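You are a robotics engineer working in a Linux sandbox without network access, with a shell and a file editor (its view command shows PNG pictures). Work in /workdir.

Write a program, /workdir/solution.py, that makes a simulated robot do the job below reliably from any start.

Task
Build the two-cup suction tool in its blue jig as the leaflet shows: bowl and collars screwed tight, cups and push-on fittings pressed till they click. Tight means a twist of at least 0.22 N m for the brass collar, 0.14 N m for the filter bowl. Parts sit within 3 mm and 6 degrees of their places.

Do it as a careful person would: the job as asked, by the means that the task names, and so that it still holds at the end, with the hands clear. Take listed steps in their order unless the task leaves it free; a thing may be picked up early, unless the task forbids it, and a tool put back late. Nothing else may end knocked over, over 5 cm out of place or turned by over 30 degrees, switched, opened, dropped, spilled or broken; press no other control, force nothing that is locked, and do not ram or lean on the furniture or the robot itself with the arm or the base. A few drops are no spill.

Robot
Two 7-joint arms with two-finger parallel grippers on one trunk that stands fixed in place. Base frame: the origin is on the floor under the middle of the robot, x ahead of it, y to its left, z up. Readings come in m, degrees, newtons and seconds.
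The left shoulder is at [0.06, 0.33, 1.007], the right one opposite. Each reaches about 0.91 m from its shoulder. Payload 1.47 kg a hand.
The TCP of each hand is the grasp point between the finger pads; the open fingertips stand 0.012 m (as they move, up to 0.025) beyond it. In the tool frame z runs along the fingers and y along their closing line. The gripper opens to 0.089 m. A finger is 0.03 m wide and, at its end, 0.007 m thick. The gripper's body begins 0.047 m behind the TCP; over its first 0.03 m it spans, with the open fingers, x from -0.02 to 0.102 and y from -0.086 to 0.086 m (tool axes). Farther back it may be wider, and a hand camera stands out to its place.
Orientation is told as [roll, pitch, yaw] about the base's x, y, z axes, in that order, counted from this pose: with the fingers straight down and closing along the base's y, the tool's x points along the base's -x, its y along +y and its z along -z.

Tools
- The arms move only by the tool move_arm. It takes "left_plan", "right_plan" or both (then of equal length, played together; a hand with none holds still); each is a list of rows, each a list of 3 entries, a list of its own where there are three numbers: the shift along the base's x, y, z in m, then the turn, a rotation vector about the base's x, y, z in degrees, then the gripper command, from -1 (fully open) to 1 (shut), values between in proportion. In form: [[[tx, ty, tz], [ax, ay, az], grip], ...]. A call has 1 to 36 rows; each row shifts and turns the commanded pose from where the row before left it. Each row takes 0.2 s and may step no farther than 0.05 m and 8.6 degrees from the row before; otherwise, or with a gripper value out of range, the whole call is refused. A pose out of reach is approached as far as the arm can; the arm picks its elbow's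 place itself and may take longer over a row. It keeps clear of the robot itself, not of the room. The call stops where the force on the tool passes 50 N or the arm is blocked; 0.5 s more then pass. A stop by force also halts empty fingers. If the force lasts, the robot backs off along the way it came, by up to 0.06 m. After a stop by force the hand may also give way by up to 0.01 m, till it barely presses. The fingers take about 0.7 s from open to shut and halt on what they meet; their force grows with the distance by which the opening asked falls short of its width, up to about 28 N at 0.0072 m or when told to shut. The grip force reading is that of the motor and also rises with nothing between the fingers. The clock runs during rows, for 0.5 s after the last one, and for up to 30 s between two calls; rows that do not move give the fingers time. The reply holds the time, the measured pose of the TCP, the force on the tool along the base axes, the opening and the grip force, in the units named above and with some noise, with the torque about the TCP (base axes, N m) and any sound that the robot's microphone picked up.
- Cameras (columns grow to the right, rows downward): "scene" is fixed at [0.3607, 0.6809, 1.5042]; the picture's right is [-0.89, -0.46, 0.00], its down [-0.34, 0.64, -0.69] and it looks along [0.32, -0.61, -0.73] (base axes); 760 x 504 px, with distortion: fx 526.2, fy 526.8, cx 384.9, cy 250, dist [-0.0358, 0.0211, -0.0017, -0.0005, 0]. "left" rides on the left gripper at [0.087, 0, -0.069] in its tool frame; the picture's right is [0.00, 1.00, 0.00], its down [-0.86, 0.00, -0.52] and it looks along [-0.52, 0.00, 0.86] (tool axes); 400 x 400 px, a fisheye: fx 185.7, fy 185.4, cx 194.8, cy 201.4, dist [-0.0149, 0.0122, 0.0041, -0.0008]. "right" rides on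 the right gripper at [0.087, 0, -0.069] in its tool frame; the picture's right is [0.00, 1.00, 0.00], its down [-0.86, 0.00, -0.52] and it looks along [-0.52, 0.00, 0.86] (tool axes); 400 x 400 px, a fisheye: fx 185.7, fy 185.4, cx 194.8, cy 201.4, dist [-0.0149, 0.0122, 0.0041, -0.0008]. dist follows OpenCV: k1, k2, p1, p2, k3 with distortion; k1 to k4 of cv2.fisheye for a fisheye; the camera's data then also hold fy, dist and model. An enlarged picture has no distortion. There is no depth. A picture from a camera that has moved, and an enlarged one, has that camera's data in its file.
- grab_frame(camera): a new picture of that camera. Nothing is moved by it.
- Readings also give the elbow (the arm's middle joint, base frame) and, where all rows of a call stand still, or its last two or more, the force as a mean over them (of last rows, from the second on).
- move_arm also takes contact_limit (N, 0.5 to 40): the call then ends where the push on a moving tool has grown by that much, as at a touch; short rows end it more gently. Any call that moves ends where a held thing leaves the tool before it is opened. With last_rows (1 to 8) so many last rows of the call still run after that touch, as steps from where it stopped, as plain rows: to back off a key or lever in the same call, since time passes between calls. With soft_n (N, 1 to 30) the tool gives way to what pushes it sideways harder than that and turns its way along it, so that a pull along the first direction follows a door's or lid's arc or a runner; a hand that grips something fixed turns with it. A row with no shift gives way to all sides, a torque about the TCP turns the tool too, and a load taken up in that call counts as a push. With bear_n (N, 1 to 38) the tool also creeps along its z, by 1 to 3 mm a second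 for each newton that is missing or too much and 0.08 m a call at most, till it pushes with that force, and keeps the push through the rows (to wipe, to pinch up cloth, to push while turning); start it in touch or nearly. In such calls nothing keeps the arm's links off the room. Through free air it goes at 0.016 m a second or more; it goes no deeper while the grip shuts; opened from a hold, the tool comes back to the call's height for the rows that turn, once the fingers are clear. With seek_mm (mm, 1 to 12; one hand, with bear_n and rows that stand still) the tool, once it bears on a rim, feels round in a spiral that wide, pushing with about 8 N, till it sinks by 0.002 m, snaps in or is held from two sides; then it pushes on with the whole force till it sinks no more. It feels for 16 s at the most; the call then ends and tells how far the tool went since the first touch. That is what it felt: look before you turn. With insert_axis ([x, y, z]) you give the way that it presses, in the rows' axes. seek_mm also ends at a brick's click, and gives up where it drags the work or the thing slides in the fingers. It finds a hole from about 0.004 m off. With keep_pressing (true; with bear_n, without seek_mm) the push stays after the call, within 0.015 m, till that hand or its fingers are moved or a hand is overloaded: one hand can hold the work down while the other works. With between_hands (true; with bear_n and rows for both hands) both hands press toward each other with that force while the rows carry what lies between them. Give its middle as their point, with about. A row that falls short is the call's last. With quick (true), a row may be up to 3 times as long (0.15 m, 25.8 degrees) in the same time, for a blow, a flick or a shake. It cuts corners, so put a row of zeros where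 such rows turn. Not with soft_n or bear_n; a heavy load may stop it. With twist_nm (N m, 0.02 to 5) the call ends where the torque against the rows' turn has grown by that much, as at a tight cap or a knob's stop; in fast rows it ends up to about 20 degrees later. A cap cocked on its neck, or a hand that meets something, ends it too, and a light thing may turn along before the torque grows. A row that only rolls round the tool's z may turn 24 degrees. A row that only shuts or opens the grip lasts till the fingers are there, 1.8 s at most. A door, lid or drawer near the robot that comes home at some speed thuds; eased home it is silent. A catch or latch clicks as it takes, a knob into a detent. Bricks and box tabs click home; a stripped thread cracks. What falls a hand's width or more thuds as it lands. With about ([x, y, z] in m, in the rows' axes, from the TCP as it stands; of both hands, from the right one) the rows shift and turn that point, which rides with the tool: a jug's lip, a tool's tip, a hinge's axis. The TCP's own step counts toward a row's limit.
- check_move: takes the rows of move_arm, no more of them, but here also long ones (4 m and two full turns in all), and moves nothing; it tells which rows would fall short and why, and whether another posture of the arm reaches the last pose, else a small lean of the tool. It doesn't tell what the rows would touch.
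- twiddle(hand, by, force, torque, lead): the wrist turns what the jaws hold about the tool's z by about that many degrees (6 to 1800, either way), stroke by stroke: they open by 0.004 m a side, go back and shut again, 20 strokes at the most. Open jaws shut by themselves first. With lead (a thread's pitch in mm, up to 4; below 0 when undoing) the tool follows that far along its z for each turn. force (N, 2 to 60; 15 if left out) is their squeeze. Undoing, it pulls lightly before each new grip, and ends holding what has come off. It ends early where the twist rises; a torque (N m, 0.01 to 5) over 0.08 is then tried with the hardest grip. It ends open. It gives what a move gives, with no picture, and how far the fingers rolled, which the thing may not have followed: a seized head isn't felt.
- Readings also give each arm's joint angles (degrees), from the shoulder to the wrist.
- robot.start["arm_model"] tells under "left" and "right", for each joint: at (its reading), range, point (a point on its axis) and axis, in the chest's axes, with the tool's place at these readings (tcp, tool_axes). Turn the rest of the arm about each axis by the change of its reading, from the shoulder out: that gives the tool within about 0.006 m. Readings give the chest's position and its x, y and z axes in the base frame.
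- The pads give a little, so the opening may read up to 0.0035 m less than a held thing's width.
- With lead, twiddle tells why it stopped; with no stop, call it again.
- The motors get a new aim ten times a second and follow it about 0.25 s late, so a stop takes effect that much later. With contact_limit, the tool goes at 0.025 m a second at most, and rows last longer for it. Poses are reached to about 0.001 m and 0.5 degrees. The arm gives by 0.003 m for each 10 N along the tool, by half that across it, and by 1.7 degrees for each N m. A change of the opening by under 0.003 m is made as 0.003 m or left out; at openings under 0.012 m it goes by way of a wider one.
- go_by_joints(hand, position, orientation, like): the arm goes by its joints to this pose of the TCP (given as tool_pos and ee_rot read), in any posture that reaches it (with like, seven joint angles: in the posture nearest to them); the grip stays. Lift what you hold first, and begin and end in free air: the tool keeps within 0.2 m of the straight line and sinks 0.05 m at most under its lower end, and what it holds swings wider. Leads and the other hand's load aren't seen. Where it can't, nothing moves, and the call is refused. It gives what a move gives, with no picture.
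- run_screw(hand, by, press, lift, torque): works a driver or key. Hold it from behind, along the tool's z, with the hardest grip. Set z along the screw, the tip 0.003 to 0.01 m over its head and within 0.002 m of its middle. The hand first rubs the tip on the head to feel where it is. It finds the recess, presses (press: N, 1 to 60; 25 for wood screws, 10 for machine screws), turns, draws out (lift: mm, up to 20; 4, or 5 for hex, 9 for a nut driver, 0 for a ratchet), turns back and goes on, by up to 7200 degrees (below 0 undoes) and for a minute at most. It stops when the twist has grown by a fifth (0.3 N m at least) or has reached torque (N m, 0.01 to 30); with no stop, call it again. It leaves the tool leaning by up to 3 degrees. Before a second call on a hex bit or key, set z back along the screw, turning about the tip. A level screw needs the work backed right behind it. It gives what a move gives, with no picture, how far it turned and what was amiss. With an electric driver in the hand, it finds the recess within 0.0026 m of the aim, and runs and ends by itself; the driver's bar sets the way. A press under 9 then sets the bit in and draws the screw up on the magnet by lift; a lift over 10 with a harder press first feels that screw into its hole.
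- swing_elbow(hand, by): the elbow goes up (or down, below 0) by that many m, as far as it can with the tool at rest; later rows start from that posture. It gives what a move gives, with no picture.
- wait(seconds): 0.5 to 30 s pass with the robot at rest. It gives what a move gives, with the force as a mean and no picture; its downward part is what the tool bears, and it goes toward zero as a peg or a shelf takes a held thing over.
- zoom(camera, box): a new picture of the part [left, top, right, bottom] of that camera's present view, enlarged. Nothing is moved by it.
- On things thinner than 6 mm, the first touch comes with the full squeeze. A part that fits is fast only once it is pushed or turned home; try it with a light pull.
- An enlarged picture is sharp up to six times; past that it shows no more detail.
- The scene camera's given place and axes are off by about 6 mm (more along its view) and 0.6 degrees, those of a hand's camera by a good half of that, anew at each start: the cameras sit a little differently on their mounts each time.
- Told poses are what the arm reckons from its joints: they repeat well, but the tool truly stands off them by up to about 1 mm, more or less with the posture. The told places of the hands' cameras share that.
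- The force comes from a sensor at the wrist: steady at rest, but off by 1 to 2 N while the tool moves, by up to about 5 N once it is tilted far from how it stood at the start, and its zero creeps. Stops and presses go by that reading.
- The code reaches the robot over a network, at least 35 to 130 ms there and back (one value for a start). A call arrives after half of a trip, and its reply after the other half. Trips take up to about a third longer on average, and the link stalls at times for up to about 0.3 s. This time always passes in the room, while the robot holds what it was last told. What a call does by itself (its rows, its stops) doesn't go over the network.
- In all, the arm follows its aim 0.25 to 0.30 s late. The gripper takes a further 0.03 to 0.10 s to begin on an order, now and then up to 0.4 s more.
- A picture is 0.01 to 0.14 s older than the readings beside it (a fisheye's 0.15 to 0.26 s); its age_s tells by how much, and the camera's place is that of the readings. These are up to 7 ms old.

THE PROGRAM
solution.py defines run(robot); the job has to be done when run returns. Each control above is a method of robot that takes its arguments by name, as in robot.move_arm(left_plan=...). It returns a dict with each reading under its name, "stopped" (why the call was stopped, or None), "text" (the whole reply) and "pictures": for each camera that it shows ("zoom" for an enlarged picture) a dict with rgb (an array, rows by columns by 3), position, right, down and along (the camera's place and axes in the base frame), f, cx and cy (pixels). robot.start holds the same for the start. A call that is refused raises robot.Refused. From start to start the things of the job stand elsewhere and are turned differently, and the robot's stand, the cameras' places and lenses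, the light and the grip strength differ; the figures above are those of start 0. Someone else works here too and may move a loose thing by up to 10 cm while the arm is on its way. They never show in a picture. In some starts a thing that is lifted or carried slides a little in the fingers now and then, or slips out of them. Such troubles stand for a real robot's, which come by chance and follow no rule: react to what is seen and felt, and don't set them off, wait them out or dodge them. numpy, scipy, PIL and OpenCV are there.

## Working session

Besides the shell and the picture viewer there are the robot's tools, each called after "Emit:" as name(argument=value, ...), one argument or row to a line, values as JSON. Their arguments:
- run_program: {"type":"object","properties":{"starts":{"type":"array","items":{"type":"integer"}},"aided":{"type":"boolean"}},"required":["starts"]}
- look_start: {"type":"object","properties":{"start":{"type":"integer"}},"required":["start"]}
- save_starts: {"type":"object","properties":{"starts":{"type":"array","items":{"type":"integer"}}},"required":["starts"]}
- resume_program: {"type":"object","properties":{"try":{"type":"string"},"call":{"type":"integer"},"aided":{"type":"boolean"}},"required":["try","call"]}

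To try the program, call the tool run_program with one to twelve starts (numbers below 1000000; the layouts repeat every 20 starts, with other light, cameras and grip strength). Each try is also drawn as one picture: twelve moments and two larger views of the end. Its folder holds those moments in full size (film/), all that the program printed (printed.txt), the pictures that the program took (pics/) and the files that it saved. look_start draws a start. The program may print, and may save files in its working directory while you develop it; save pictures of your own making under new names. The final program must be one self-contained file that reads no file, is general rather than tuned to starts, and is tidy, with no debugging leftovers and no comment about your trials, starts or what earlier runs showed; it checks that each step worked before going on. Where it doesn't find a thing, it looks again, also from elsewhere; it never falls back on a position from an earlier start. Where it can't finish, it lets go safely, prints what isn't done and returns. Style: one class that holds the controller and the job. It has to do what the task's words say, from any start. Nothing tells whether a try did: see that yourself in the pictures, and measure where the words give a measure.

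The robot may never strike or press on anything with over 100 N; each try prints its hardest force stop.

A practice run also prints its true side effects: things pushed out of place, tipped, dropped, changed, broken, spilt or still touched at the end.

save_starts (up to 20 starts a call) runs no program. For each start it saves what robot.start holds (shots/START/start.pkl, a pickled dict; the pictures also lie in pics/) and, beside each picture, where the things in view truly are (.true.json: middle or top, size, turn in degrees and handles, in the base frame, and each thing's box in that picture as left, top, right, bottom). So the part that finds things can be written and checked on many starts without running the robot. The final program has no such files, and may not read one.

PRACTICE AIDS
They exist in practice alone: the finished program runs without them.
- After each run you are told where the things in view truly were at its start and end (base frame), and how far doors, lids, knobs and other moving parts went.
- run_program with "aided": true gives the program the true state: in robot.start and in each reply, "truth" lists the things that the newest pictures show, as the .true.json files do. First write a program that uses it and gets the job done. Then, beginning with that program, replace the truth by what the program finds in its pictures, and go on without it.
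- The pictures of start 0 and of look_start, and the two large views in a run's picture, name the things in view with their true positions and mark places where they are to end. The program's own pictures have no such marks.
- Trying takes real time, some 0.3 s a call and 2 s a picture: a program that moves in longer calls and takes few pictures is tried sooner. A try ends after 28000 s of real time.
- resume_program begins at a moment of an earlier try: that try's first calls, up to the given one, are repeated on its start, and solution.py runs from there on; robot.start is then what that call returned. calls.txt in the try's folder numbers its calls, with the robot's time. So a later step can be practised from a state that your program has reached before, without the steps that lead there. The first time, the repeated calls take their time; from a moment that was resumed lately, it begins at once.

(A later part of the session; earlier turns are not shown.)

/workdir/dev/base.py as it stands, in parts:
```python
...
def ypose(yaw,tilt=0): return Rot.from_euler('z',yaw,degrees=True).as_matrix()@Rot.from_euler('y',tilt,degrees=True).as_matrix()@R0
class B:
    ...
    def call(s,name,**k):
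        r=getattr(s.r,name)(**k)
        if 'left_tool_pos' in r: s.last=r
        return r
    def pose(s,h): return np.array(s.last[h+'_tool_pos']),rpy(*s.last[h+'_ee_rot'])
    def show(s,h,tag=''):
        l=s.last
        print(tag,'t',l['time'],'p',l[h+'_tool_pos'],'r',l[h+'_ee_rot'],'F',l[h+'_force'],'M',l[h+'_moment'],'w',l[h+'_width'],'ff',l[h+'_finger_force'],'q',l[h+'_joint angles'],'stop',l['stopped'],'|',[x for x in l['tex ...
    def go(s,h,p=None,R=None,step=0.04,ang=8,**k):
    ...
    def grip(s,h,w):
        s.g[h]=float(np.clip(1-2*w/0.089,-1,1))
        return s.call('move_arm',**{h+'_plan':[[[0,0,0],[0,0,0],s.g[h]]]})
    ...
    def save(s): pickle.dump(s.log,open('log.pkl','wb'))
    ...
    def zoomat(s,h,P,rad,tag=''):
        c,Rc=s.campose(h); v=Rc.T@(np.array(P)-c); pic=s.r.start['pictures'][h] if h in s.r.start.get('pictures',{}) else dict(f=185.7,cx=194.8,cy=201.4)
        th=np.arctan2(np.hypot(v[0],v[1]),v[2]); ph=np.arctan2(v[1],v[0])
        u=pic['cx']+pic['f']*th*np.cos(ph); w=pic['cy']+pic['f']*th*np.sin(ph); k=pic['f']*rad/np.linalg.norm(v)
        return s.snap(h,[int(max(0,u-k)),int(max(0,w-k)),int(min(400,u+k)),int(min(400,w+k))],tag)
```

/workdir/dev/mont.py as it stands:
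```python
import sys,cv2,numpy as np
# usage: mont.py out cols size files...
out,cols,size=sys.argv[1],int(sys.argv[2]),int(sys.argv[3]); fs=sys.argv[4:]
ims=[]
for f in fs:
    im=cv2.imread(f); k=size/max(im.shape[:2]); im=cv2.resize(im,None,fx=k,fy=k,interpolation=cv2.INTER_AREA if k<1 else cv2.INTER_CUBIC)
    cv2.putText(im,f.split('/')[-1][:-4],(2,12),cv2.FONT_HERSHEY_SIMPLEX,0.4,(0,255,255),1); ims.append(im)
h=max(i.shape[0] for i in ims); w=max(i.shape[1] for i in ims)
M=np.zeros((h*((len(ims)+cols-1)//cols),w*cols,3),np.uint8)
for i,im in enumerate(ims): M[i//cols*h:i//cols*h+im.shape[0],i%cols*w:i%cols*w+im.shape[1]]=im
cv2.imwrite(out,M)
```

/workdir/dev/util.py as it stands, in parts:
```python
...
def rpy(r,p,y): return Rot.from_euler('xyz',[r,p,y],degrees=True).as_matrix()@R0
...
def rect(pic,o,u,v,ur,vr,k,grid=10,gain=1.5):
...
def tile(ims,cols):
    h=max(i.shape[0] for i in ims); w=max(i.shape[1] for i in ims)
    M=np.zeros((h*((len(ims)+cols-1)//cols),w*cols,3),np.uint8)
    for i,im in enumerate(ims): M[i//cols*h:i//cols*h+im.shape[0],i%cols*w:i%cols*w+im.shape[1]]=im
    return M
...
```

View /workdir/dev/m.png

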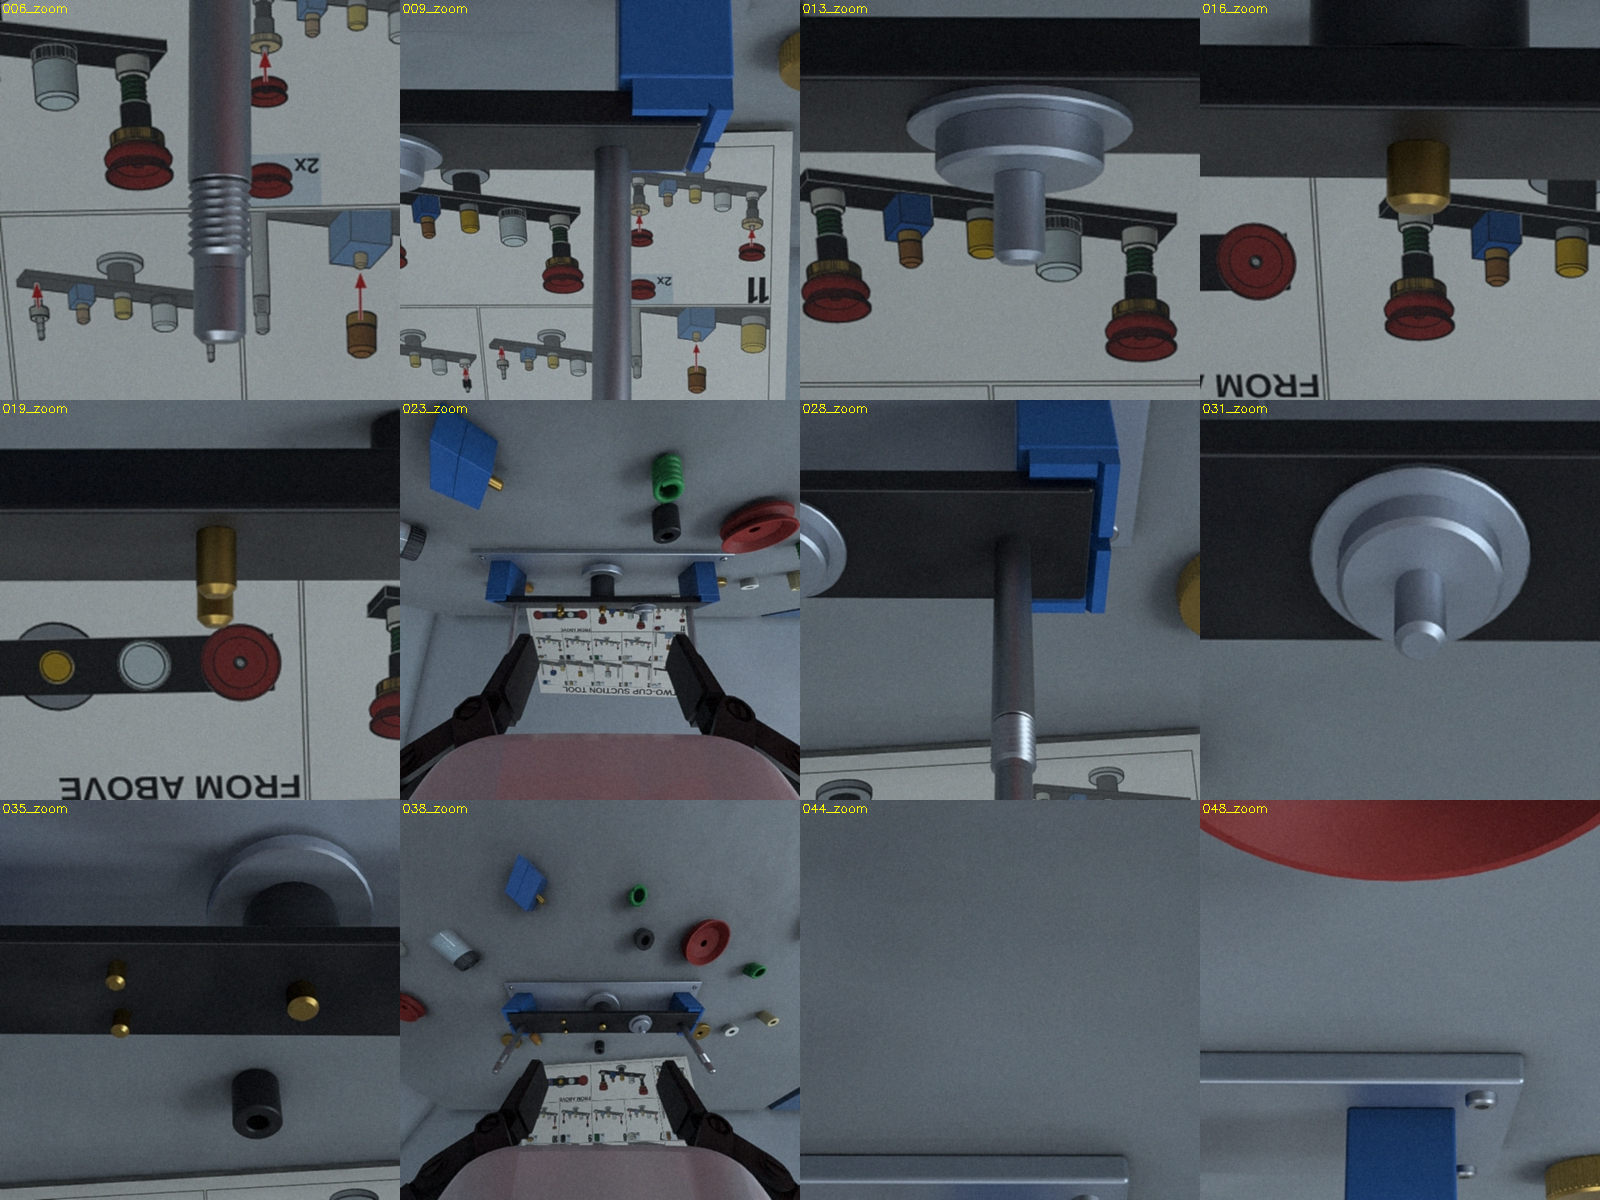

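View /workdir/dev/m2.png

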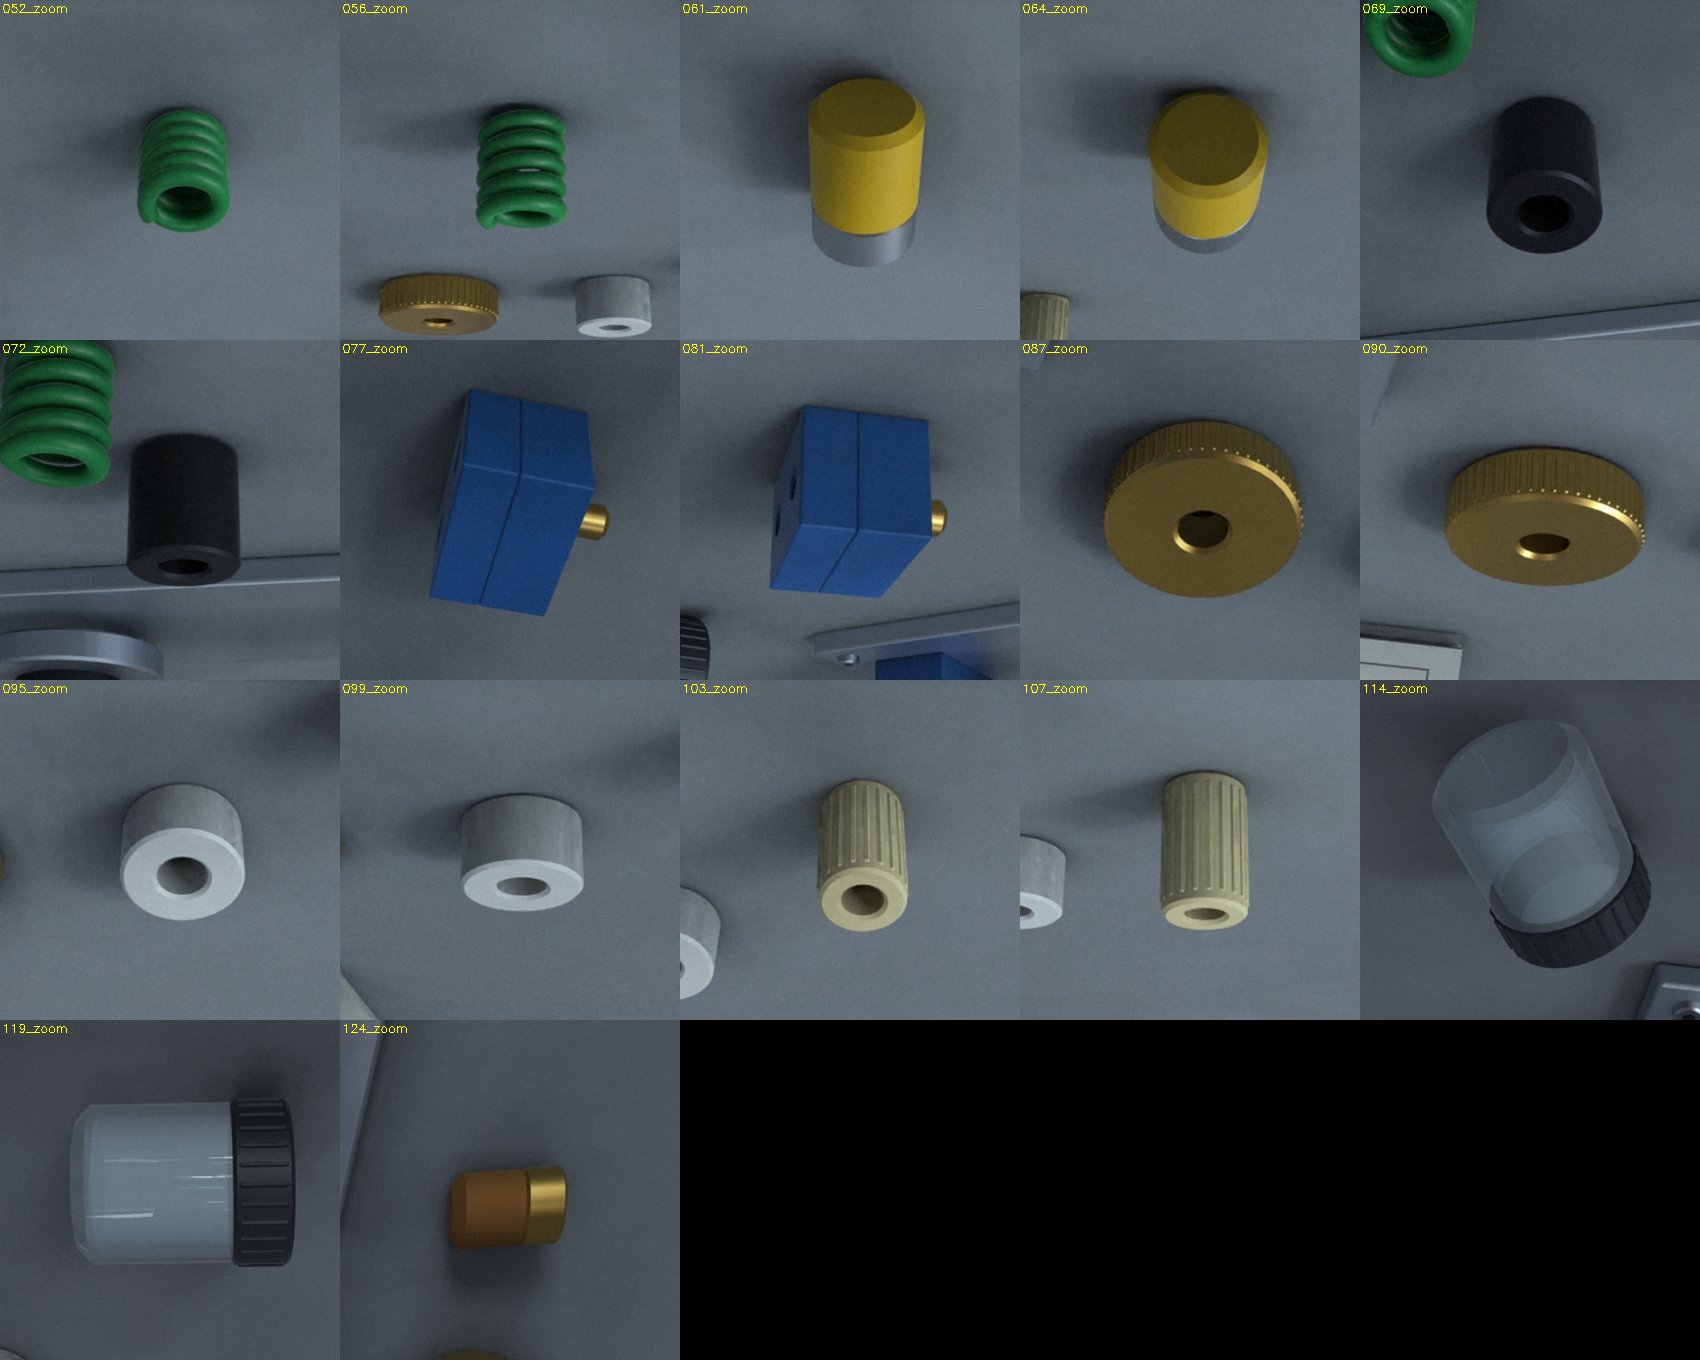

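```bash
cd /workdir; cat > dev/a4.py <<'EOF'
from util import *
L=pickle.load(open('../runs/006_start0/log.pkl','rb'))
for i,e in enumerate(L): print(i,e['tag'],e['pic']['position'].round(4),e['pic']['f'])
ims=[]
Y=np.array([0,-1.,0]);Z=np.array([0,0,-1.])
for i,y,z,r in [(0,0.215,0.88,25),(1,0.215,0.82,42),(2,0.15,0.82,25),(3,0.09,0.82,25),(4,0.03,0.82,25)]:
    ims.append(rect(L[i]['pic'],np.array([0.68,y,z]),Y,Z,(-r,r),(-r,r),250/r,grid=5))
ims.append(rect(L[8]['pic'],np.array([0.68,0.06,0.817]),Y,np.array([-1.,0,0]),(-50,50),(-50,50),5,grid=5))
cv2.imwrite('m.png',tile(ims,3))
EOF
cd dev; python3 a4.py | head -12
```

```text
0 bar 0.215 0.875 [0.496  0.2152 0.9201] 1235.8
1 bar 0.215 0.82 [0.4961 0.2152 0.8664] 720.0
2 bar 0.15 0.82 [0.4961 0.1508 0.865 ] 1235.8
3 bar 0.09 0.815 [0.4958 0.0905 0.8617] 1235.8
4 bar 0.03 0.815 [0.4967 0.0303 0.8606] 1235.8
5 bar 0.09 0.8 [0.4377 0.09   0.8598] 174.6
6 bar top 0.215 0.83 [0.5359 0.2154 0.9958] 851.4
7 bar top 0.15 0.82 [0.5357 0.1506 0.9935] 1462.9
8 bar top 0.06 0.815 [0.5361 0.0613 0.9937] 722.6
9 bar top 0.09 0.8 [0.5361 0.091  0.9934] 149.2
10 cup [0.4657 0.2336 0.8811] 934.1
11 cup [0.4131 0.2323 0.8251] 988.2
```

View /workdir/dev/m.png

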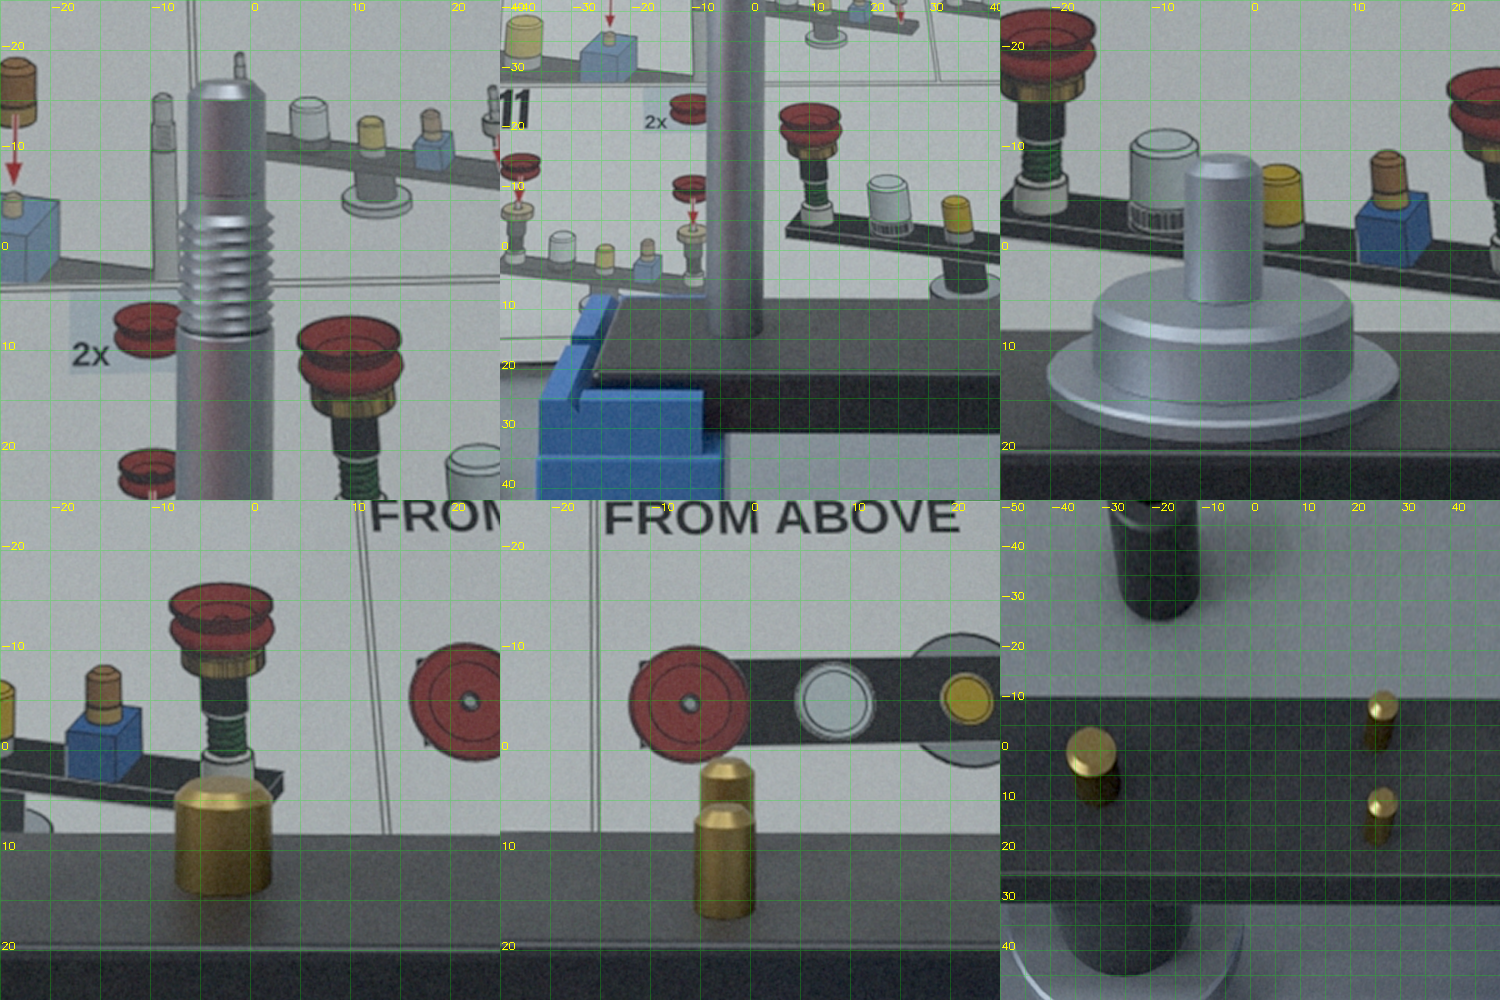

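```bash
cd /workdir; cat > dev/kin.py <<'EOF'
import numpy as np
from scipy.spatial.transform import Rotation as Rot
class Kin:
    def __init__(s,m,chest=np.array([0,0,1.007])):
        s.at=np.radians(m['at']); s.rng=np.radians(m['range']); s.pt=np.array(m['point'])+chest; s.ax=np.array(m['axis']); s.ax/=np.linalg.norm(s.ax,axis=1)[:,None]
        s.tcp=np.array(m['tcp'])+chest; s.R=np.array(m['tool_axes']).T
    def fk(s,q):
        R=np.eye(3);t=np.zeros(3);A=[];P=[]
        for i in range(7):
            A.append(R@s.ax[i]);P.append(R@s.pt[i]+t)
            Ri=Rot.from_rotvec(s.ax[i]*(q[i]-s.at[i])).as_matrix()
            t=t+R@(s.pt[i]-Ri@s.pt[i]);R=R@Ri
        p=R@s.tcp+t;A=np.array(A);P=np.array(P)
        return p,R@s.R,np.vstack([np.cross(A,p-P).T,A.T]),P
EOF
cat > dev/a5.py <<'EOF'
from util import *
from kin import *
np.set_printoptions(precision=1,suppress=True,linewidth=200)
st=pickle.load(open('../shots/0/start.pkl','rb'))
L=pickle.load(open('../runs/006_start0/log.pkl','rb'))
k=Kin(st['arm_model']['left'])
prev=None
for e in L[:27]:
    s=e['state']; q=np.radians(s['left_joint angles']); p,R,J,P=k.fk(q)
    pt=np.array(s['left_tool_pos']); Rt=rpy(*s['left_ee_rot'])
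    out=''
    if prev is not None:
        qq=prev.copy(); p0,Rr,_,_=k.fk(qq); rv=Rot.from_matrix(R@Rr.T).as_rotvec()
        for a in np.linspace(0,1,30):
            for it in range(2):
                pp,RR,JJ,_=k.fk(qq); err=np.r_[p0+(p-p0)*a-pp,Rot.from_matrix(Rot.from_rotvec(rv*a).as_matrix()@Rr@RR.T).as_rotvec()]
                qq+=JJ.T@np.linalg.solve(JJ@JJ.T+1e-5*np.eye(6),err)
        out=np.degrees(qq-q)
    print(e['tag'][:12].ljust(12),np.degrees(q),(p-pt)*1000,np.array(s['left_elbow'])*100,out); prev=q
for s in range(20):
    st=pickle.load(open(f'../shots/{s}/start.pkl','rb')); print(s,st['left_joint angles'],st['right_joint angles'])
EOF
cd dev; python3 a5.py
```

```text
bar 0.215 0. [ 113.2  -18.9 -101.4  130.3  -96.2   20.9  -89.4] [0.4 0.6 0.4] [ 14.9  40.6 128.1] 
bar 0.215 0. [ 122.5  -29.1 -109.6  130.  -111.7   27.9  -79.2] [-0.1 -0.3 -0. ] [ 18.7  43.7 125.4] [ 0.2  0.2 -0.3 -0.   0.  -0.2  0.1]
bar 0.15 0.8 [ 134.   -31.8 -110.7  127.1 -108.6   36.1  -77.2] [0.4 0.2 0.3] [ 21.4  41.8 124.6] [-0.3 -0.4  0.4  0.  -0.1  0.4 -0.2]
bar 0.09 0.8 [ 145.   -37.  -111.9  122.4 -106.1   44.3  -76.8] [-0.  -0.   0.2] [ 24.5  40.  122.9] [ 0.4  0.6 -0.6 -0.   0.2 -0.5  0.2]
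bar 0.03 0.8 [ 156.9  -41.4 -114.4  115.6 -104.    51.5  -76.9] [0.6 0.7 0.4] [ 27.2  36.8 121.2] [-0.2 -0.3  0.3  0.  -0.2  0.3 -0.1]
bar 0.09 0.8 [ 139.3  -28.6 -105.5  132.5 -105.5   42.9  -69.1] [ 0.3 -0.3  0.5] [ 20.9  39.1 125.8] [-0.1 -0.2  0.2  0.  -0.1  0.2 -0.1]
bar top 0.21 [ 131.9  -44.3 -100.8  100.   -52.3   68.  -136.5] [-0.2 -0.3  0.1] [ 24.   45.3 121. ] [-0.1 -0.3  0.3 -0.  -0.3  0.2  0.2]
bar top 0.15 [ 142.5  -45.6 -103.8   95.6  -53.3   69.6 -130.8] [ 0.   0.6 -0.3] [ 26.4  42.2 120.3] [ 0.1  0.3 -0.3  0.   0.3 -0.2 -0.1]
bar top 0.06 [ 158.9  -49.1 -108.2   85.3  -55.3   73.6 -124.8] [0.2 0.1 0.4] [ 29.5  36.7 118.6] [ 0.2  0.4 -0.6  0.1  0.5 -0.4 -0.2]
bar top 0.09 [ 153.6  -47.1 -107.5   89.3  -53.8   71.5 -127.3] [0.3 0.2 0.3] [ 28.4  38.5 119.5] [-0.3 -0.9  1.  -0.1 -1.   0.7  0.4]
cup          [ 122.2  -44.7 -104.5  122.6  -63.1   51.7 -126.7] [-0.3  0.2 -0.1] [ 21.8  48.5 120.6] [ 0.2  0.5 -0.3  0.1  0.5 -0.4 -0.2]
cup          [ 112.4  -31.2 -104.1  142.1 -109.1   29.6  -82.3] [ 0.1 -0.5  0.2] [ 16.9  46.1 125.1] [-0.4 -0.7  0.5  0.1 -0.1  0.7 -0.3]
spring       [ 116.7  -45.5 -109.4  116.8  -59.9   50.3 -141.1] [-0.1  0.1 -0.2] [ 20.4  50.5 120. ] [-0.4 -1.   0.8 -0.1 -1.   0.9  0.5]
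spring       [ 106.8  -32.6 -114.   135.8 -109.8   19.2  -95.3] [-0.5  0.3 -0.7] [ 15.7  48.4 124.2] [-1.5 -1.8  1.8  0.3  0.1  1.8 -1.2]
sensor       [ 106.5  -30.4 -108.9  129.2  -52.8   42.9 -114.6] [0.1 0.7 0.1] [ 15.4  47.2 125.1] [-1.3 -2.3  1.8 -0.3 -2.5  1.8  1.5]
sensor       [ 111.2  -10.  -114.4  145.4  -97.1   23.6  -63.3] [ 0.5 -0.   0.1] [ 13.1  38.  129.2] [ 0.1  0.  -0.1 -0.   0.  -0.   0. ]
sleeve       [ 137.4  -39.7 -111.7  119.7  -56.5   46.8 -132.1] [-0.3  0.1 -0. ] [ 24.2  43.1 122. ] [-1.4 -2.7  2.3 -0.3 -2.8  2.2  1.5]
sleeve       [ 134.7  -22.5 -118.9  137.8 -108.4   18.9  -79. ] [-0.5 -0.2 -0.1] [ 18.8  39.4 126.8] [-1.7 -1.2  1.9  0.2  0.   1.2 -0.7]
ejector      [ 155.9  -42.6 -113.4  115.   -56.3   48.4 -137.5] [-0.  -0.5  0.1] [ 27.5  37.3 120.9] [-0.5 -0.8  0.8 -0.1 -0.9  0.7  0.5]
ejector      [ 152.3  -26.6 -122.2  133.7 -107.2   17.2  -87.4] [0.2 0.2 0.1] [ 21.9  36.3 125.6] [-2.1 -1.5  2.4  0.2 -0.   1.6 -1. ]
collar       [ 148.4  -52.3 -127.9   83.2  -51.7   59.2 -128.3] [ 0.4 -0.1  1. ] [ 29.6  42.7 116. ] [ 1.8  1.8 -3.4  0.3  3.2 -1.7 -1.3]
collar       [ 147.4  -34.3 -138.   111.7  -83.4   31.3  -90. ] [ 0.1 -0.5 -0.5] [ 24.5  40.7 122.7] [-0.9 -0.5  1.1 -0.  -0.5  0.6  0.1]
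bush         [ 136.8  -52.  -124.5   87.5  -50.4   55.8 -155.6] [0.3 0.2 0.4] [ 27.1  46.9 116.4] [ 0.2  0.2 -0.4  0.   0.4 -0.2 -0.2]
bush         [ 130.9  -35.6 -137.7  116.   -84.1   11.9 -119.4] [0.  0.2 0.2] [ 21.9  46.  122.3] [-2.  -1.1  2.5 -0.1 -1.4  1.5  0.3]
filter       [ 127.3  -46.4 -123.3   96.6  -47.2   52.3 -160.2] [-0.4  0.4 -0.6] [ 23.6  48.8 118.8] [ 0.1  0.1 -0.1  0.   0.1 -0.1 -0.1]
filter       [ 123.4  -31.  -139.1  122.2  -83.5    5.4 -124. ] [-0.3  0.2  0.2] [ 19.1  46.6 123.8] [-0.8 -0.4  0.9 -0.  -0.5  0.5  0.2]
bowl         [  62.3  -44.6  -45.8  126.5  -30.3   88.5 -153.1] [-0.  -0.  -0.1] [  1.   50.7 124.1] [-6.2  4.   3.   0.5  3.9 -2.6 -4. ]
0 [84.4, -40.4, -45.5, 116.4, -27.8, 94.0, -135.4] [45.3, -14.7, -7.1, 116.9, -1.9, 77.6, -141.1]
1 [60.6, -26.6, -22.0, 114.2, -9.7, 90.7, -139.5] [84.5, -24.8, -49.6, 115.3, -18.8, 81.7, -139.5]
2 [49.3, -35.3, -26.2, 119.1, -14.8, 93.3, -153.4] [38.0, -7.0, 3.6, 109.3, 0.5, 77.7, -138.5]
3 [-59.8, -52.1, 32.7, 123.1, 26.0, 102.9, 147.9] [25.5, 7.4, 13.8, 86.4, -1.8, 86.5, -140.7]
4 [73.5, -14.8, -41.9, 114.9, -10.1, 76.4, -145.0] [78.4, -35.4, -43.7, 118.0, -23.6, 89.3, -139.3]
5 [85.0, -44.5, -43.3, 113.8, -29.1, 100.3, -134.6] [48.1, -16.8, -10.3, 117.3, -3.1, 79.1, -141.4]
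6 [39.4, -16.4, -14.9, 121.2, -4.3, 74.6, -153.6] [58.1, -26.0, -20.6, 118.9, -8.9, 85.7, -139.9]
7 [82.8, -43.1, -45.7, 121.2, -29.4, 91.8, -134.8] [45.9, -14.2, -7.4, 114.7, -1.8, 79.4, -140.9]
8 [53.0, -10.5, -23.5, 113.0, -4.3, 76.8, -149.2] [61.7, -26.4, -22.8, 115.4, -10.0, 89.0, -138.9]
9 [37.1, -21.6, -14.9, 117.6, -5.4, 83.3, -156.1] [84.9, -23.7, -49.8, 114.2, -18.1, 81.9, -139.8]
10 [81.5, -24.0, -47.6, 115.7, -17.7, 81.4, -140.8] [78.0, -36.0, -43.9, 119.5, -24.0, 88.3, -139.1]
11 [56.4, -43.1, -30.6, 122.6, -20.5, 95.8, -149.1] [38.0, -11.0, 1.2, 111.0, 0.1, 80.0, -140.8]
12 [61.0, -23.2, -22.1, 116.8, -8.6, 84.9, -138.7] [78.6, -35.3, -46.2, 124.3, -24.9, 82.6, -138.4]
13 [53.1, -22.1, -16.0, 112.8, -6.0, 88.6, -141.5] [74.6, -43.2, -39.8, 119.4, -26.1, 95.8, -139.5]
14 [39.3, -15.3, -13.8, 115.1, -3.6, 79.7, -153.3] [57.5, -26.3, -20.1, 118.6, -8.8, 86.3, -140.2]
15 [80.0, -49.7, -43.8, 125.7, -32.0, 94.0, -134.3] [37.1, -11.7, 1.5, 108.9, 0.3, 82.7, -141.5]
16 [60.9, -27.2, -22.5, 116.9, -10.0, 88.5, -139.1] [58.2, -24.7, -20.3, 117.4, -8.3, 86.0, -139.9]
17 [42.2, -14.6, -4.4, 114.1, -1.1, 80.5, -141.9] [63.9, -38.3, -24.8, 119.4, -15.0, 96.0, -137.5]
18 [64.8, -38.9, -25.0, 118.7, -15.5, 97.2, -137.1] [36.4, -9.1, 3.8, 113.4, 0.6, 75.7, -140.0]
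19 [-76.1, -30.8, 49.9, 115.6, 23.1, 85.7, 147.6] [35.8, -9.7, 3.0, 100.0, 0.5, 89.7, -141.2]
```

```bash
cd /workdir; cat >> dev/base.py <<'EOF'
def tip(w): return 0.012+np.sqrt(0.055**2-(w/2-0.009)**2)-0.042
STILL=lambda g,n=1:[[[0,0,0],[0,0,0],g]]*n
def near(b,name,P):
    r=b.r.grab_frame(camera='scene')
    c=[t for t in r['truth'] if t['name']==name]
    t=min(c,key=lambda t:np.linalg.norm(np.array(t['centre'])[:2]-P[:2])); return t
def brief(b,h,tag=''):
    l=b.last
    print(tag,'t',l['time'],'p',l[h+'_tool_pos'],'r',l[h+'_ee_rot'],'F',l[h+'_force'],'M',l[h+'_moment'],'w',l[h+'_width'],l[h+'_finger_force'],'stop',l['stopped'],'|',[x for x in l['text'].split('\n') if not x.startswith(('left','right','time','chest'))])
EOF
cat > dev/e4.py <<'EOF'
def run(robot):
    b=B(robot); h='left'
    b.go('right',[0.4,-0.35,1.05],ypose(0))
    b.call('go_by_joints',hand=h,position=[0.55,0.35,0.98],orientation=[0,0,90],like=[0,0,0,90,0,90,-90]); b.show(h)
    def pick(name,P,dia,tipz,yaw=90):
        t=near(b,name,np.array(P)); c=t['centre']
        b.go(h,[c[0],c[1],0.96],ypose(yaw)); b.grip(h,min(0.089,dia+0.016))
        t=near(b,name,np.array(c)); c=t['centre']
        b.go(h,[c[0],c[1],0.84],ypose(yaw))
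        b.go(h,[c[0],c[1],0.74+tipz+tip(dia)],ypose(yaw),step=0.02); b.grip(h,0); brief(b,h,'grip '+name)
        off=b.pose(h)[0][2]-0.74
        b.go(h,[c[0],c[1],0.96],ypose(yaw)); brief(b,h,'lifted'); b.zoomat(h,b.pose(h)[0]-[0,0,0.025],0.04,name)
        return off
    def insert(name,xy,ztop,off,bear,seek=3,yaw=90):
        b.go(h,[xy[0],xy[1],0.96],ypose(yaw)); b.go(h,[xy[0],xy[1],ztop+off+0.003],ypose(yaw),step=0.02); brief(b,h,'above')
        b.zoomat(h,b.pose(h)[0]-[0,0,0.03],0.04,name)
        b.call('move_arm',left_plan=STILL(1,3),bear_n=bear,seek_mm=seek); brief(b,h,'seek'); print('   bottom z',b.pose(h)[0][2]-off)
    def release(name,dia):
        b.grip(h,dia+0.012); brief(b,h,'open'); p=b.pose(h)[0]; b.go(h,[p[0],p[1],0.97]); print('  ',near(b,name,p))
    off=pick('filter element',[0.7,0.41],0.018,0.014)
    insert('filter element',[0.68,0.152],0.830,off,8); release('filter element',0.018)
    off=pick('guide bush',[0.74,0.36],0.026,0.003)
    insert('guide bush',[0.682,0.215],0.897,off,8)
    p=b.pose(h)[0]; b.go(h,[p[0],p[1],0.85+off],step=0.005,contact_limit=8); brief(b,h,'down'); release('guide bush',0.026)
    off=pick('stem spring',[0.615,0.33],0.02,0.008)
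    insert('stem spring',[0.68,0.215],0.897,off,8)
    p=b.pose(h)[0]; b.go(h,[p[0],p[1],0.85+off],step=0.005,contact_limit=8); brief(b,h,'down'); release('stem spring',0.02)
    off=pick('stem sleeve',[0.571,0.147],0.024,0.008)
    insert('stem sleeve',[0.68,0.214],0.897,off,8)
    p=b.pose(h)[0]; b.go(h,[p[0],p[1],0.84+off],step=0.005,contact_limit=8); brief(b,h,'down'); print('   bottom z',b.pose(h)[0][2]-off); release('stem sleeve',0.024)
    off=pick('brass collar',[0.748,0.302],0.042,0.002,yaw=120)
    insert('brass collar',[0.68,0.215],0.897,off,6,yaw=180)
    b.save()
EOF
cat dev/base.py dev/e4.py > solution.py
```

```text
(no output)
```

Emit:
run_program(
  starts=[0],
  aided=true,
)

```text
start 0: the program ran to its end; ended at 143 s after 82 calls; force stops 0; side effects: suction collar is still touched; picture: runs/007_start0/film.png
truly, at the start (base frame, m): guide bush middle [0.741, 0.364, 0.748], turned -86.0 degrees; stem spring middle [0.615, 0.33, 0.752], turned -62.0 degrees; stem sleeve middle [0.571, 0.147, 0.753], turned 82.0 degrees; guide bush middle [0.58, -0.223, 0.748], turned 138.0 degrees; stem spring middle [0.527, 0.132, 0.752], turned -135.0 degrees; stem sleeve middle [0.79, 0.083, 0.753], turned -176.0 degrees; filter element middle [0.705, 0.412, 0.755], turned 67.0 degrees; brass collar middle [0.748, 0.302, 0.746], turned -94.0 degrees; bellows cup middle [0.577, 0.233, 0.752], turned 13.0 degrees; brass collar middle [0.777, -0.123, 0.746], turned -43.0 degrees; bellows cup middle [0.68, -0.283, 0.752], turned -157.0 degrees; filter bowl middle [0.584, -0.12, 0.757], turned -148.0 degrees; vacuum sensor middle [0.552, 0.385, 0.752], turned -148.0 degrees; vacuum ejector middle [0.521, 0.005, 0.753], turned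 47.0 degrees; bronze silencer middle [0.766, -0.062, 0.749], turned -165.0 degrees; tool bar middle [0.68, 0.09, 0.825], turned -90.0 degrees
truly, at the end (base frame, m): guide bush middle [0.679, 0.215, 0.814], turned -81.0 degrees; stem spring middle [0.678, 0.214, 0.834], turned -39.0 degrees; stem sleeve middle [0.678, 0.214, 0.859], turned 87.0 degrees; guide bush middle [0.58, -0.223, 0.748], turned 138.0 degrees; stem spring middle [0.527, 0.132, 0.752], turned -135.0 degrees; stem sleeve middle [0.79, 0.083, 0.753], turned -176.0 degrees; filter element middle [0.679, 0.15, 0.83], turned 67.0 degrees; brass collar middle [0.677, 0.215, 0.887], turned -35.0 degrees; bellows cup middle [0.577, 0.233, 0.752], turned 13.0 degrees; brass collar middle [0.777, -0.123, 0.746], turned -43.0 degrees; bellows cup middle [0.68, -0.283, 0.752], turned -157.0 degrees; filter bowl middle [0.584, -0.12, 0.757], turned -148.0 degrees; vacuum sensor middle [0.552, 0.385, 0.752], turned -148.0 degrees; vacuum ejector middle [0.521, 0.005, 0.753], turned 47.0 degrees; bronze silencer middle [0.766, -0.062, 0.749], turned -165.0 degrees; tool bar middle [0.679, 0.09, 0.826], turned -90.0 degrees
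 t 88.0 p [0.6783, 0.215, 0.8831] r [-1.9, -0.7, 89.8] F [0.1, 0.2, -0.3] M [-0.03, 0.01, 0.01] w 0.0318 0.0 stop None | []
   {'name': 'stem spring', 'centre': [0.68, 0.216, 0.834], 'size': [0.02, 0.019, 0.024], 'yaw': -41.0, 'tilt': 0, 'foot_top_z': [0.822, 0.846]}
grip stem sleeve t 96.5 p [0.5708, 0.1466, 0.7731] r [-0.1, 0.0, 89.8] F [0.0, 0.2, -0.2] M [-0.03, 0.0, 0.01] w 0.0234 28.1 stop None | []
lifted t 98.1 p [0.5699, 0.1481, 0.9594] r [0.0, 0.0, 89.9] F [-0.3, -0.1, -0.5] M [0.01, -0.05, 0.0] w 0.0234 27.7 stop None | []
above t 101.0 p [0.68, 0.2135, 0.9336] r [-0.2, 0.0, 90.4] F [0.2, 0.3, -0.3] M [-0.04, 0.02, 0.0] w 0.0234 28.2 stop None | []
seek t 107.3 p [0.6802, 0.2145, 0.879] r [0.0, 0.1, 90.5] F [-0.1, 0.5, 0.6] M [-0.07, 0.01, 0.0] w 0.0234 28.3 stop stopped in row 3 (left hand): it sank and bears again, or is held from two sides; the commanded pose is now the measured one | ['the left tool went since the first touch: [-0.0002, 0.0002, -0.0389]', 'stopped in row 3 (left hand): it sank and bears again, or is held from two sides; the commanded pose is now the measured one']
   bottom z 0.8459
down t 108.6 p [0.6802, 0.2145, 0.879] r [0.0, 0.1, 90.5] F [0.0, 0.3, 0.4] M [-0.04, -0.01, 0.0] w 0.0234 28.0 stop stopped in row 2 (left hand): the force on the tool changed by as much as was asked; the commanded pose now lies on the row's line, as far along as the tool got | ["stopped in row 2 (left hand): the force on the tool changed by as much as was asked; the commanded pose now lies on the row's line, as far along as the tool got"]
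   bottom z 0.8459
open t 109.7 p [0.6802, 0.2146, 0.8789] r [0.0, 0.1, 90.5] F [0.0, 0.2, -0.2] M [-0.03, -0.01, 0.0] w 0.0357 0.0 stop None | []
   {'name': 'stem sleeve', 'centre': [0.681, 0.215, 0.859], 'size': [0.024, 0.024, 0.026], 'yaw': 83.0, 'tilt': 0, 'foot_top_z': [0.846, 0.872]}
grip brass collar t 118.8 p [0.7475, 0.3017, 0.7654] r [-0.3, 0.0, 120.2] F [-0.1, 0.0, -0.2] M [0.0, 0.03, 0.0] w 0.042 27.5 stop None | []
lifted t 120.6 p [0.7483, 0.3023, 0.9605] r [0.1, 0.1, 120.2] F [0.1, 0.1, -1.1] M [-0.01, 0.0, -0.01] w 0.042 28.0 stop None | []
above t 124.0 p [0.6801, 0.2153, 0.925] r [0.0, -0.1, 179.7] F [-0.1, -0.1, -1.2] M [0.02, -0.02, 0.01] w 0.042 27.9 stop None | []
seek t 142.8 p [0.6781, 0.2154, 0.9068] r [-0.1, 0.7, -179.3] F [4.2, 5.1, 4.1] M [0.09, -0.08, 0.03] w 0.0416 27.4 stop None | ['the left tool went since the first touch: [-0.0023, 0.0, 0.0002]']
   bottom z 0.8814000000000001
```

```bash
cd /workdir; d=$(ls -d runs/* | tail -1); cat $d/printed.txt | cut -c1-330 | head -34; tail -3 $d/calls.txt; python3 dev/mont.py dev/m.png 5 300 $(ls $d/pics/*zoom.png | head -12)
```

```text
 t 4.7 p [0.5501, 0.3505, 0.98] r [-0.1, 0.0, 90.2] F [0.1, -0.1, 0.0] M [0.01, -0.01, 0.0] w 0.0889 ff 0.0 q [4.9, 3.4, -7.5, 110.8, 0.5, 65.6, -92.6] stop None | []
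grip filter element t 13.6 p [0.7048, 0.4122, 0.7782] r [0.2, 0.2, 90.0] F [0.3, 0.1, -0.2] M [-0.02, 0.04, 0.0] w 0.0178 27.4 stop None | []
lifted t 16.0 p [0.7052, 0.4118, 0.9599] r [0.2, 0.2, 90.0] F [0.1, 0.1, -0.1] M [-0.02, 0.0, 0.0] w 0.0178 27.8 stop None | []
above t 19.8 p [0.6802, 0.1519, 0.8702] r [-0.1, -0.1, 90.2] F [0.2, -0.3, -0.1] M [0.04, 0.02, 0.0] w 0.0178 28.4 stop None | []
seek t 23.4 p [0.6795, 0.151, 0.8532] r [0.2, 0.0, 90.1] F [-0.1, -0.5, 0.4] M [-0.01, -0.01, 0.0] w 0.0175 27.6 stop stopped in row 3 (left hand): it sank and bears again, or is held from two sides; the commanded pose is now the measured one | ['the left tool went since the first touch: [-0.0005, 0.0005, -0.012]', 'stopped in r
   bottom z 0.815
open t 25.2 p [0.6794, 0.151, 0.8543] r [0.2, 0.1, 90.1] F [0.0, 0.0, -0.1] M [0.0, 0.0, 0.0] w 0.0297 0.0 stop None | []
   {'name': 'filter element', 'centre': [0.68, 0.151, 0.83], 'size': [0.018, 0.018, 0.03], 'yaw': 67.0, 'tilt': 0, 'foot_top_z': [0.815, 0.845]}
grip guide bush t 35.3 p [0.7413, 0.364, 0.7679] r [0.0, 0.0, 89.6] F [-0.3, 0.0, 1.2] M [-0.02, 0.02, 0.0] w 0.0259 27.9 stop None | []
lifted t 37.1 p [0.7396, 0.3643, 0.959] r [0.2, 0.0, 90.1] F [-0.1, 0.2, -0.3] M [-0.03, 0.0, 0.0] w 0.0259 27.8 stop None | []
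above t 39.9 p [0.6827, 0.2142, 0.9276] r [0.0, 0.0, 90.1] F [0.1, 0.1, -0.2] M [-0.02, 0.0, 0.01] w 0.0259 28.1 stop None | []
seek t 50.7 p [0.679, 0.2151, 0.8489] r [-0.3, -0.4, 90.0] F [-1.1, -0.1, 4.7] M [-0.02, -0.01, 0.0] w 0.0259 27.7 stop None | ['the left tool went since the first touch: [-0.0041, 0.001, -0.0758]']
   bottom z 0.821
down t 52.5 p [0.6788, 0.2156, 0.8769] r [-0.3, -0.3, 90.0] F [0.2, 0.1, -0.4] M [-0.01, 0.01, 0.01] w 0.0259 28.2 stop None | []
open t 53.5 p [0.6788, 0.2156, 0.877] r [-0.3, -0.4, 90.0] F [0.1, 0.3, -0.3] M [-0.03, 0.02, 0.01] w 0.0381 0.0 stop None | []
   {'name': 'guide bush', 'centre': [0.68, 0.215, 0.814], 'size': [0.026, 0.026, 0.016], 'yaw': -83.0, 'tilt': 0, 'foot_top_z': [0.806, 0.822]}
grip stem spring t 62.3 p [0.6147, 0.3294, 0.7727] r [0.0, -0.1, 90.1] F [0.1, 0.1, 0.0] M [-0.01, 0.02, 0.0] w 0.0192 27.7 stop None | []
lifted t 64.1 p [0.6153, 0.3297, 0.9605] r [0.1, 0.1, 90.0] F [-0.1, 0.0, -0.5] M [0.0, -0.02, 0.0] w 0.0192 27.7 stop None | []
above t 68.4 p [0.6796, 0.2145, 0.9322] r [-0.1, -0.3, 90.0] F [0.2, 0.0, -0.3] M [0.01, 0.02, 0.0] w 0.0192 27.9 stop None | []
seek t 85.1 p [0.6783, 0.215, 0.8538] r [-1.8, -0.7, 89.8] F [1.6, 0.0, 0.3] M [0.0, 0.0, 0.0] w 0.0189 28.1 stop stopped in row 3 (left hand): it sank and bears again, or is held from two sides; the commanded pose is now the measured one | ['the left tool went since the first touch: [-0.0015, 0.0004, -0.0005]', 'stopped in row 
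   bottom z 0.8210999999999999
down t 86.9 p [0.6783, 0.215, 0.8831] r [-1.9, -0.7, 89.8] F [0.3, 0.3, -0.5] M [-0.02, 0.02, 0.0] w 0.0189 28.6 stop None | []
open t 88.0 p [0.6783, 0.215, 0.8831] r [-1.9, -0.7, 89.8] F [0.1, 0.2, -0.3] M [-0.03, 0.01, 0.01] w 0.0318 0.0 stop None | []
   {'name': 'stem spring', 'centre': [0.68, 0.216, 0.834], 'size': [0.02, 0.019, 0.024], 'yaw': -41.0, 'tilt': 0, 'foot_top_z': [0.822, 0.846]}
grip stem sleeve t 96.5 p [0.5708, 0.1466, 0.7731] r [-0.1, 0.0, 89.8] F [0.0, 0.2, -0.2] M [-0.03, 0.0, 0.01] w 0.0234 28.1 stop None | []
lifted t 98.1 p [0.5699, 0.1481, 0.9594] r [0.0, 0.0, 89.9] F [-0.3, -0.1, -0.5] M [0.01, -0.05, 0.0] w 0.0234 27.7 stop None | []
above t 101.0 p [0.68, 0.2135, 0.9336] r [-0.2, 0.0, 90.4] F [0.2, 0.3, -0.3] M [-0.04, 0.02, 0.0] w 0.0234 28.2 stop None | []
seek t 107.3 p [0.6802, 0.2145, 0.879] r [0.0, 0.1, 90.5] F [-0.1, 0.5, 0.6] M [-0.07, 0.01, 0.0] w 0.0234 28.3 stop stopped in row 3 (left hand): it sank and bears again, or is held from two sides; the commanded pose is now the measured one | ['the left tool went since the first touch: [-0.0002, 0.0002, -0.0389]', 'stopped in r
   bottom z 0.8459
down t 108.6 p [0.6802, 0.2145, 0.879] r [0.0, 0.1, 90.5] F [0.0, 0.3, 0.4] M [-0.04, -0.01, 0.0] w 0.0234 28.0 stop stopped in row 2 (left hand): the force on the tool changed by as much as was asked; the commanded pose now lies on the row's line, as far along as the tool got | ["stopped in row 2 (left hand): the force on the t
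   bottom z 0.8459
open t 109.7 p [0.6802, 0.2146, 0.8789] r [0.0, 0.1, 90.5] F [0.0, 0.2, -0.2] M [-0.03, -0.01, 0.0] w 0.0357 0.0 stop None | []
   {'name': 'stem sleeve', 'centre': [0.681, 0.215, 0.859], 'size': [0.024, 0.024, 0.026], 'yaw': 83.0, 'tilt': 0, 'foot_top_z': [0.846, 0.872]}
grip brass collar t 118.8 p [0.7475, 0.3017, 0.7654] r [-0.3, 0.0, 120.2] F [-0.1, 0.0, -0.2] M [0.0, 0.03, 0.0] w 0.042 27.5 stop None | []
80 124.0 s move_arm
81 124.1 s zoom
82 142.8 s move_arm
```

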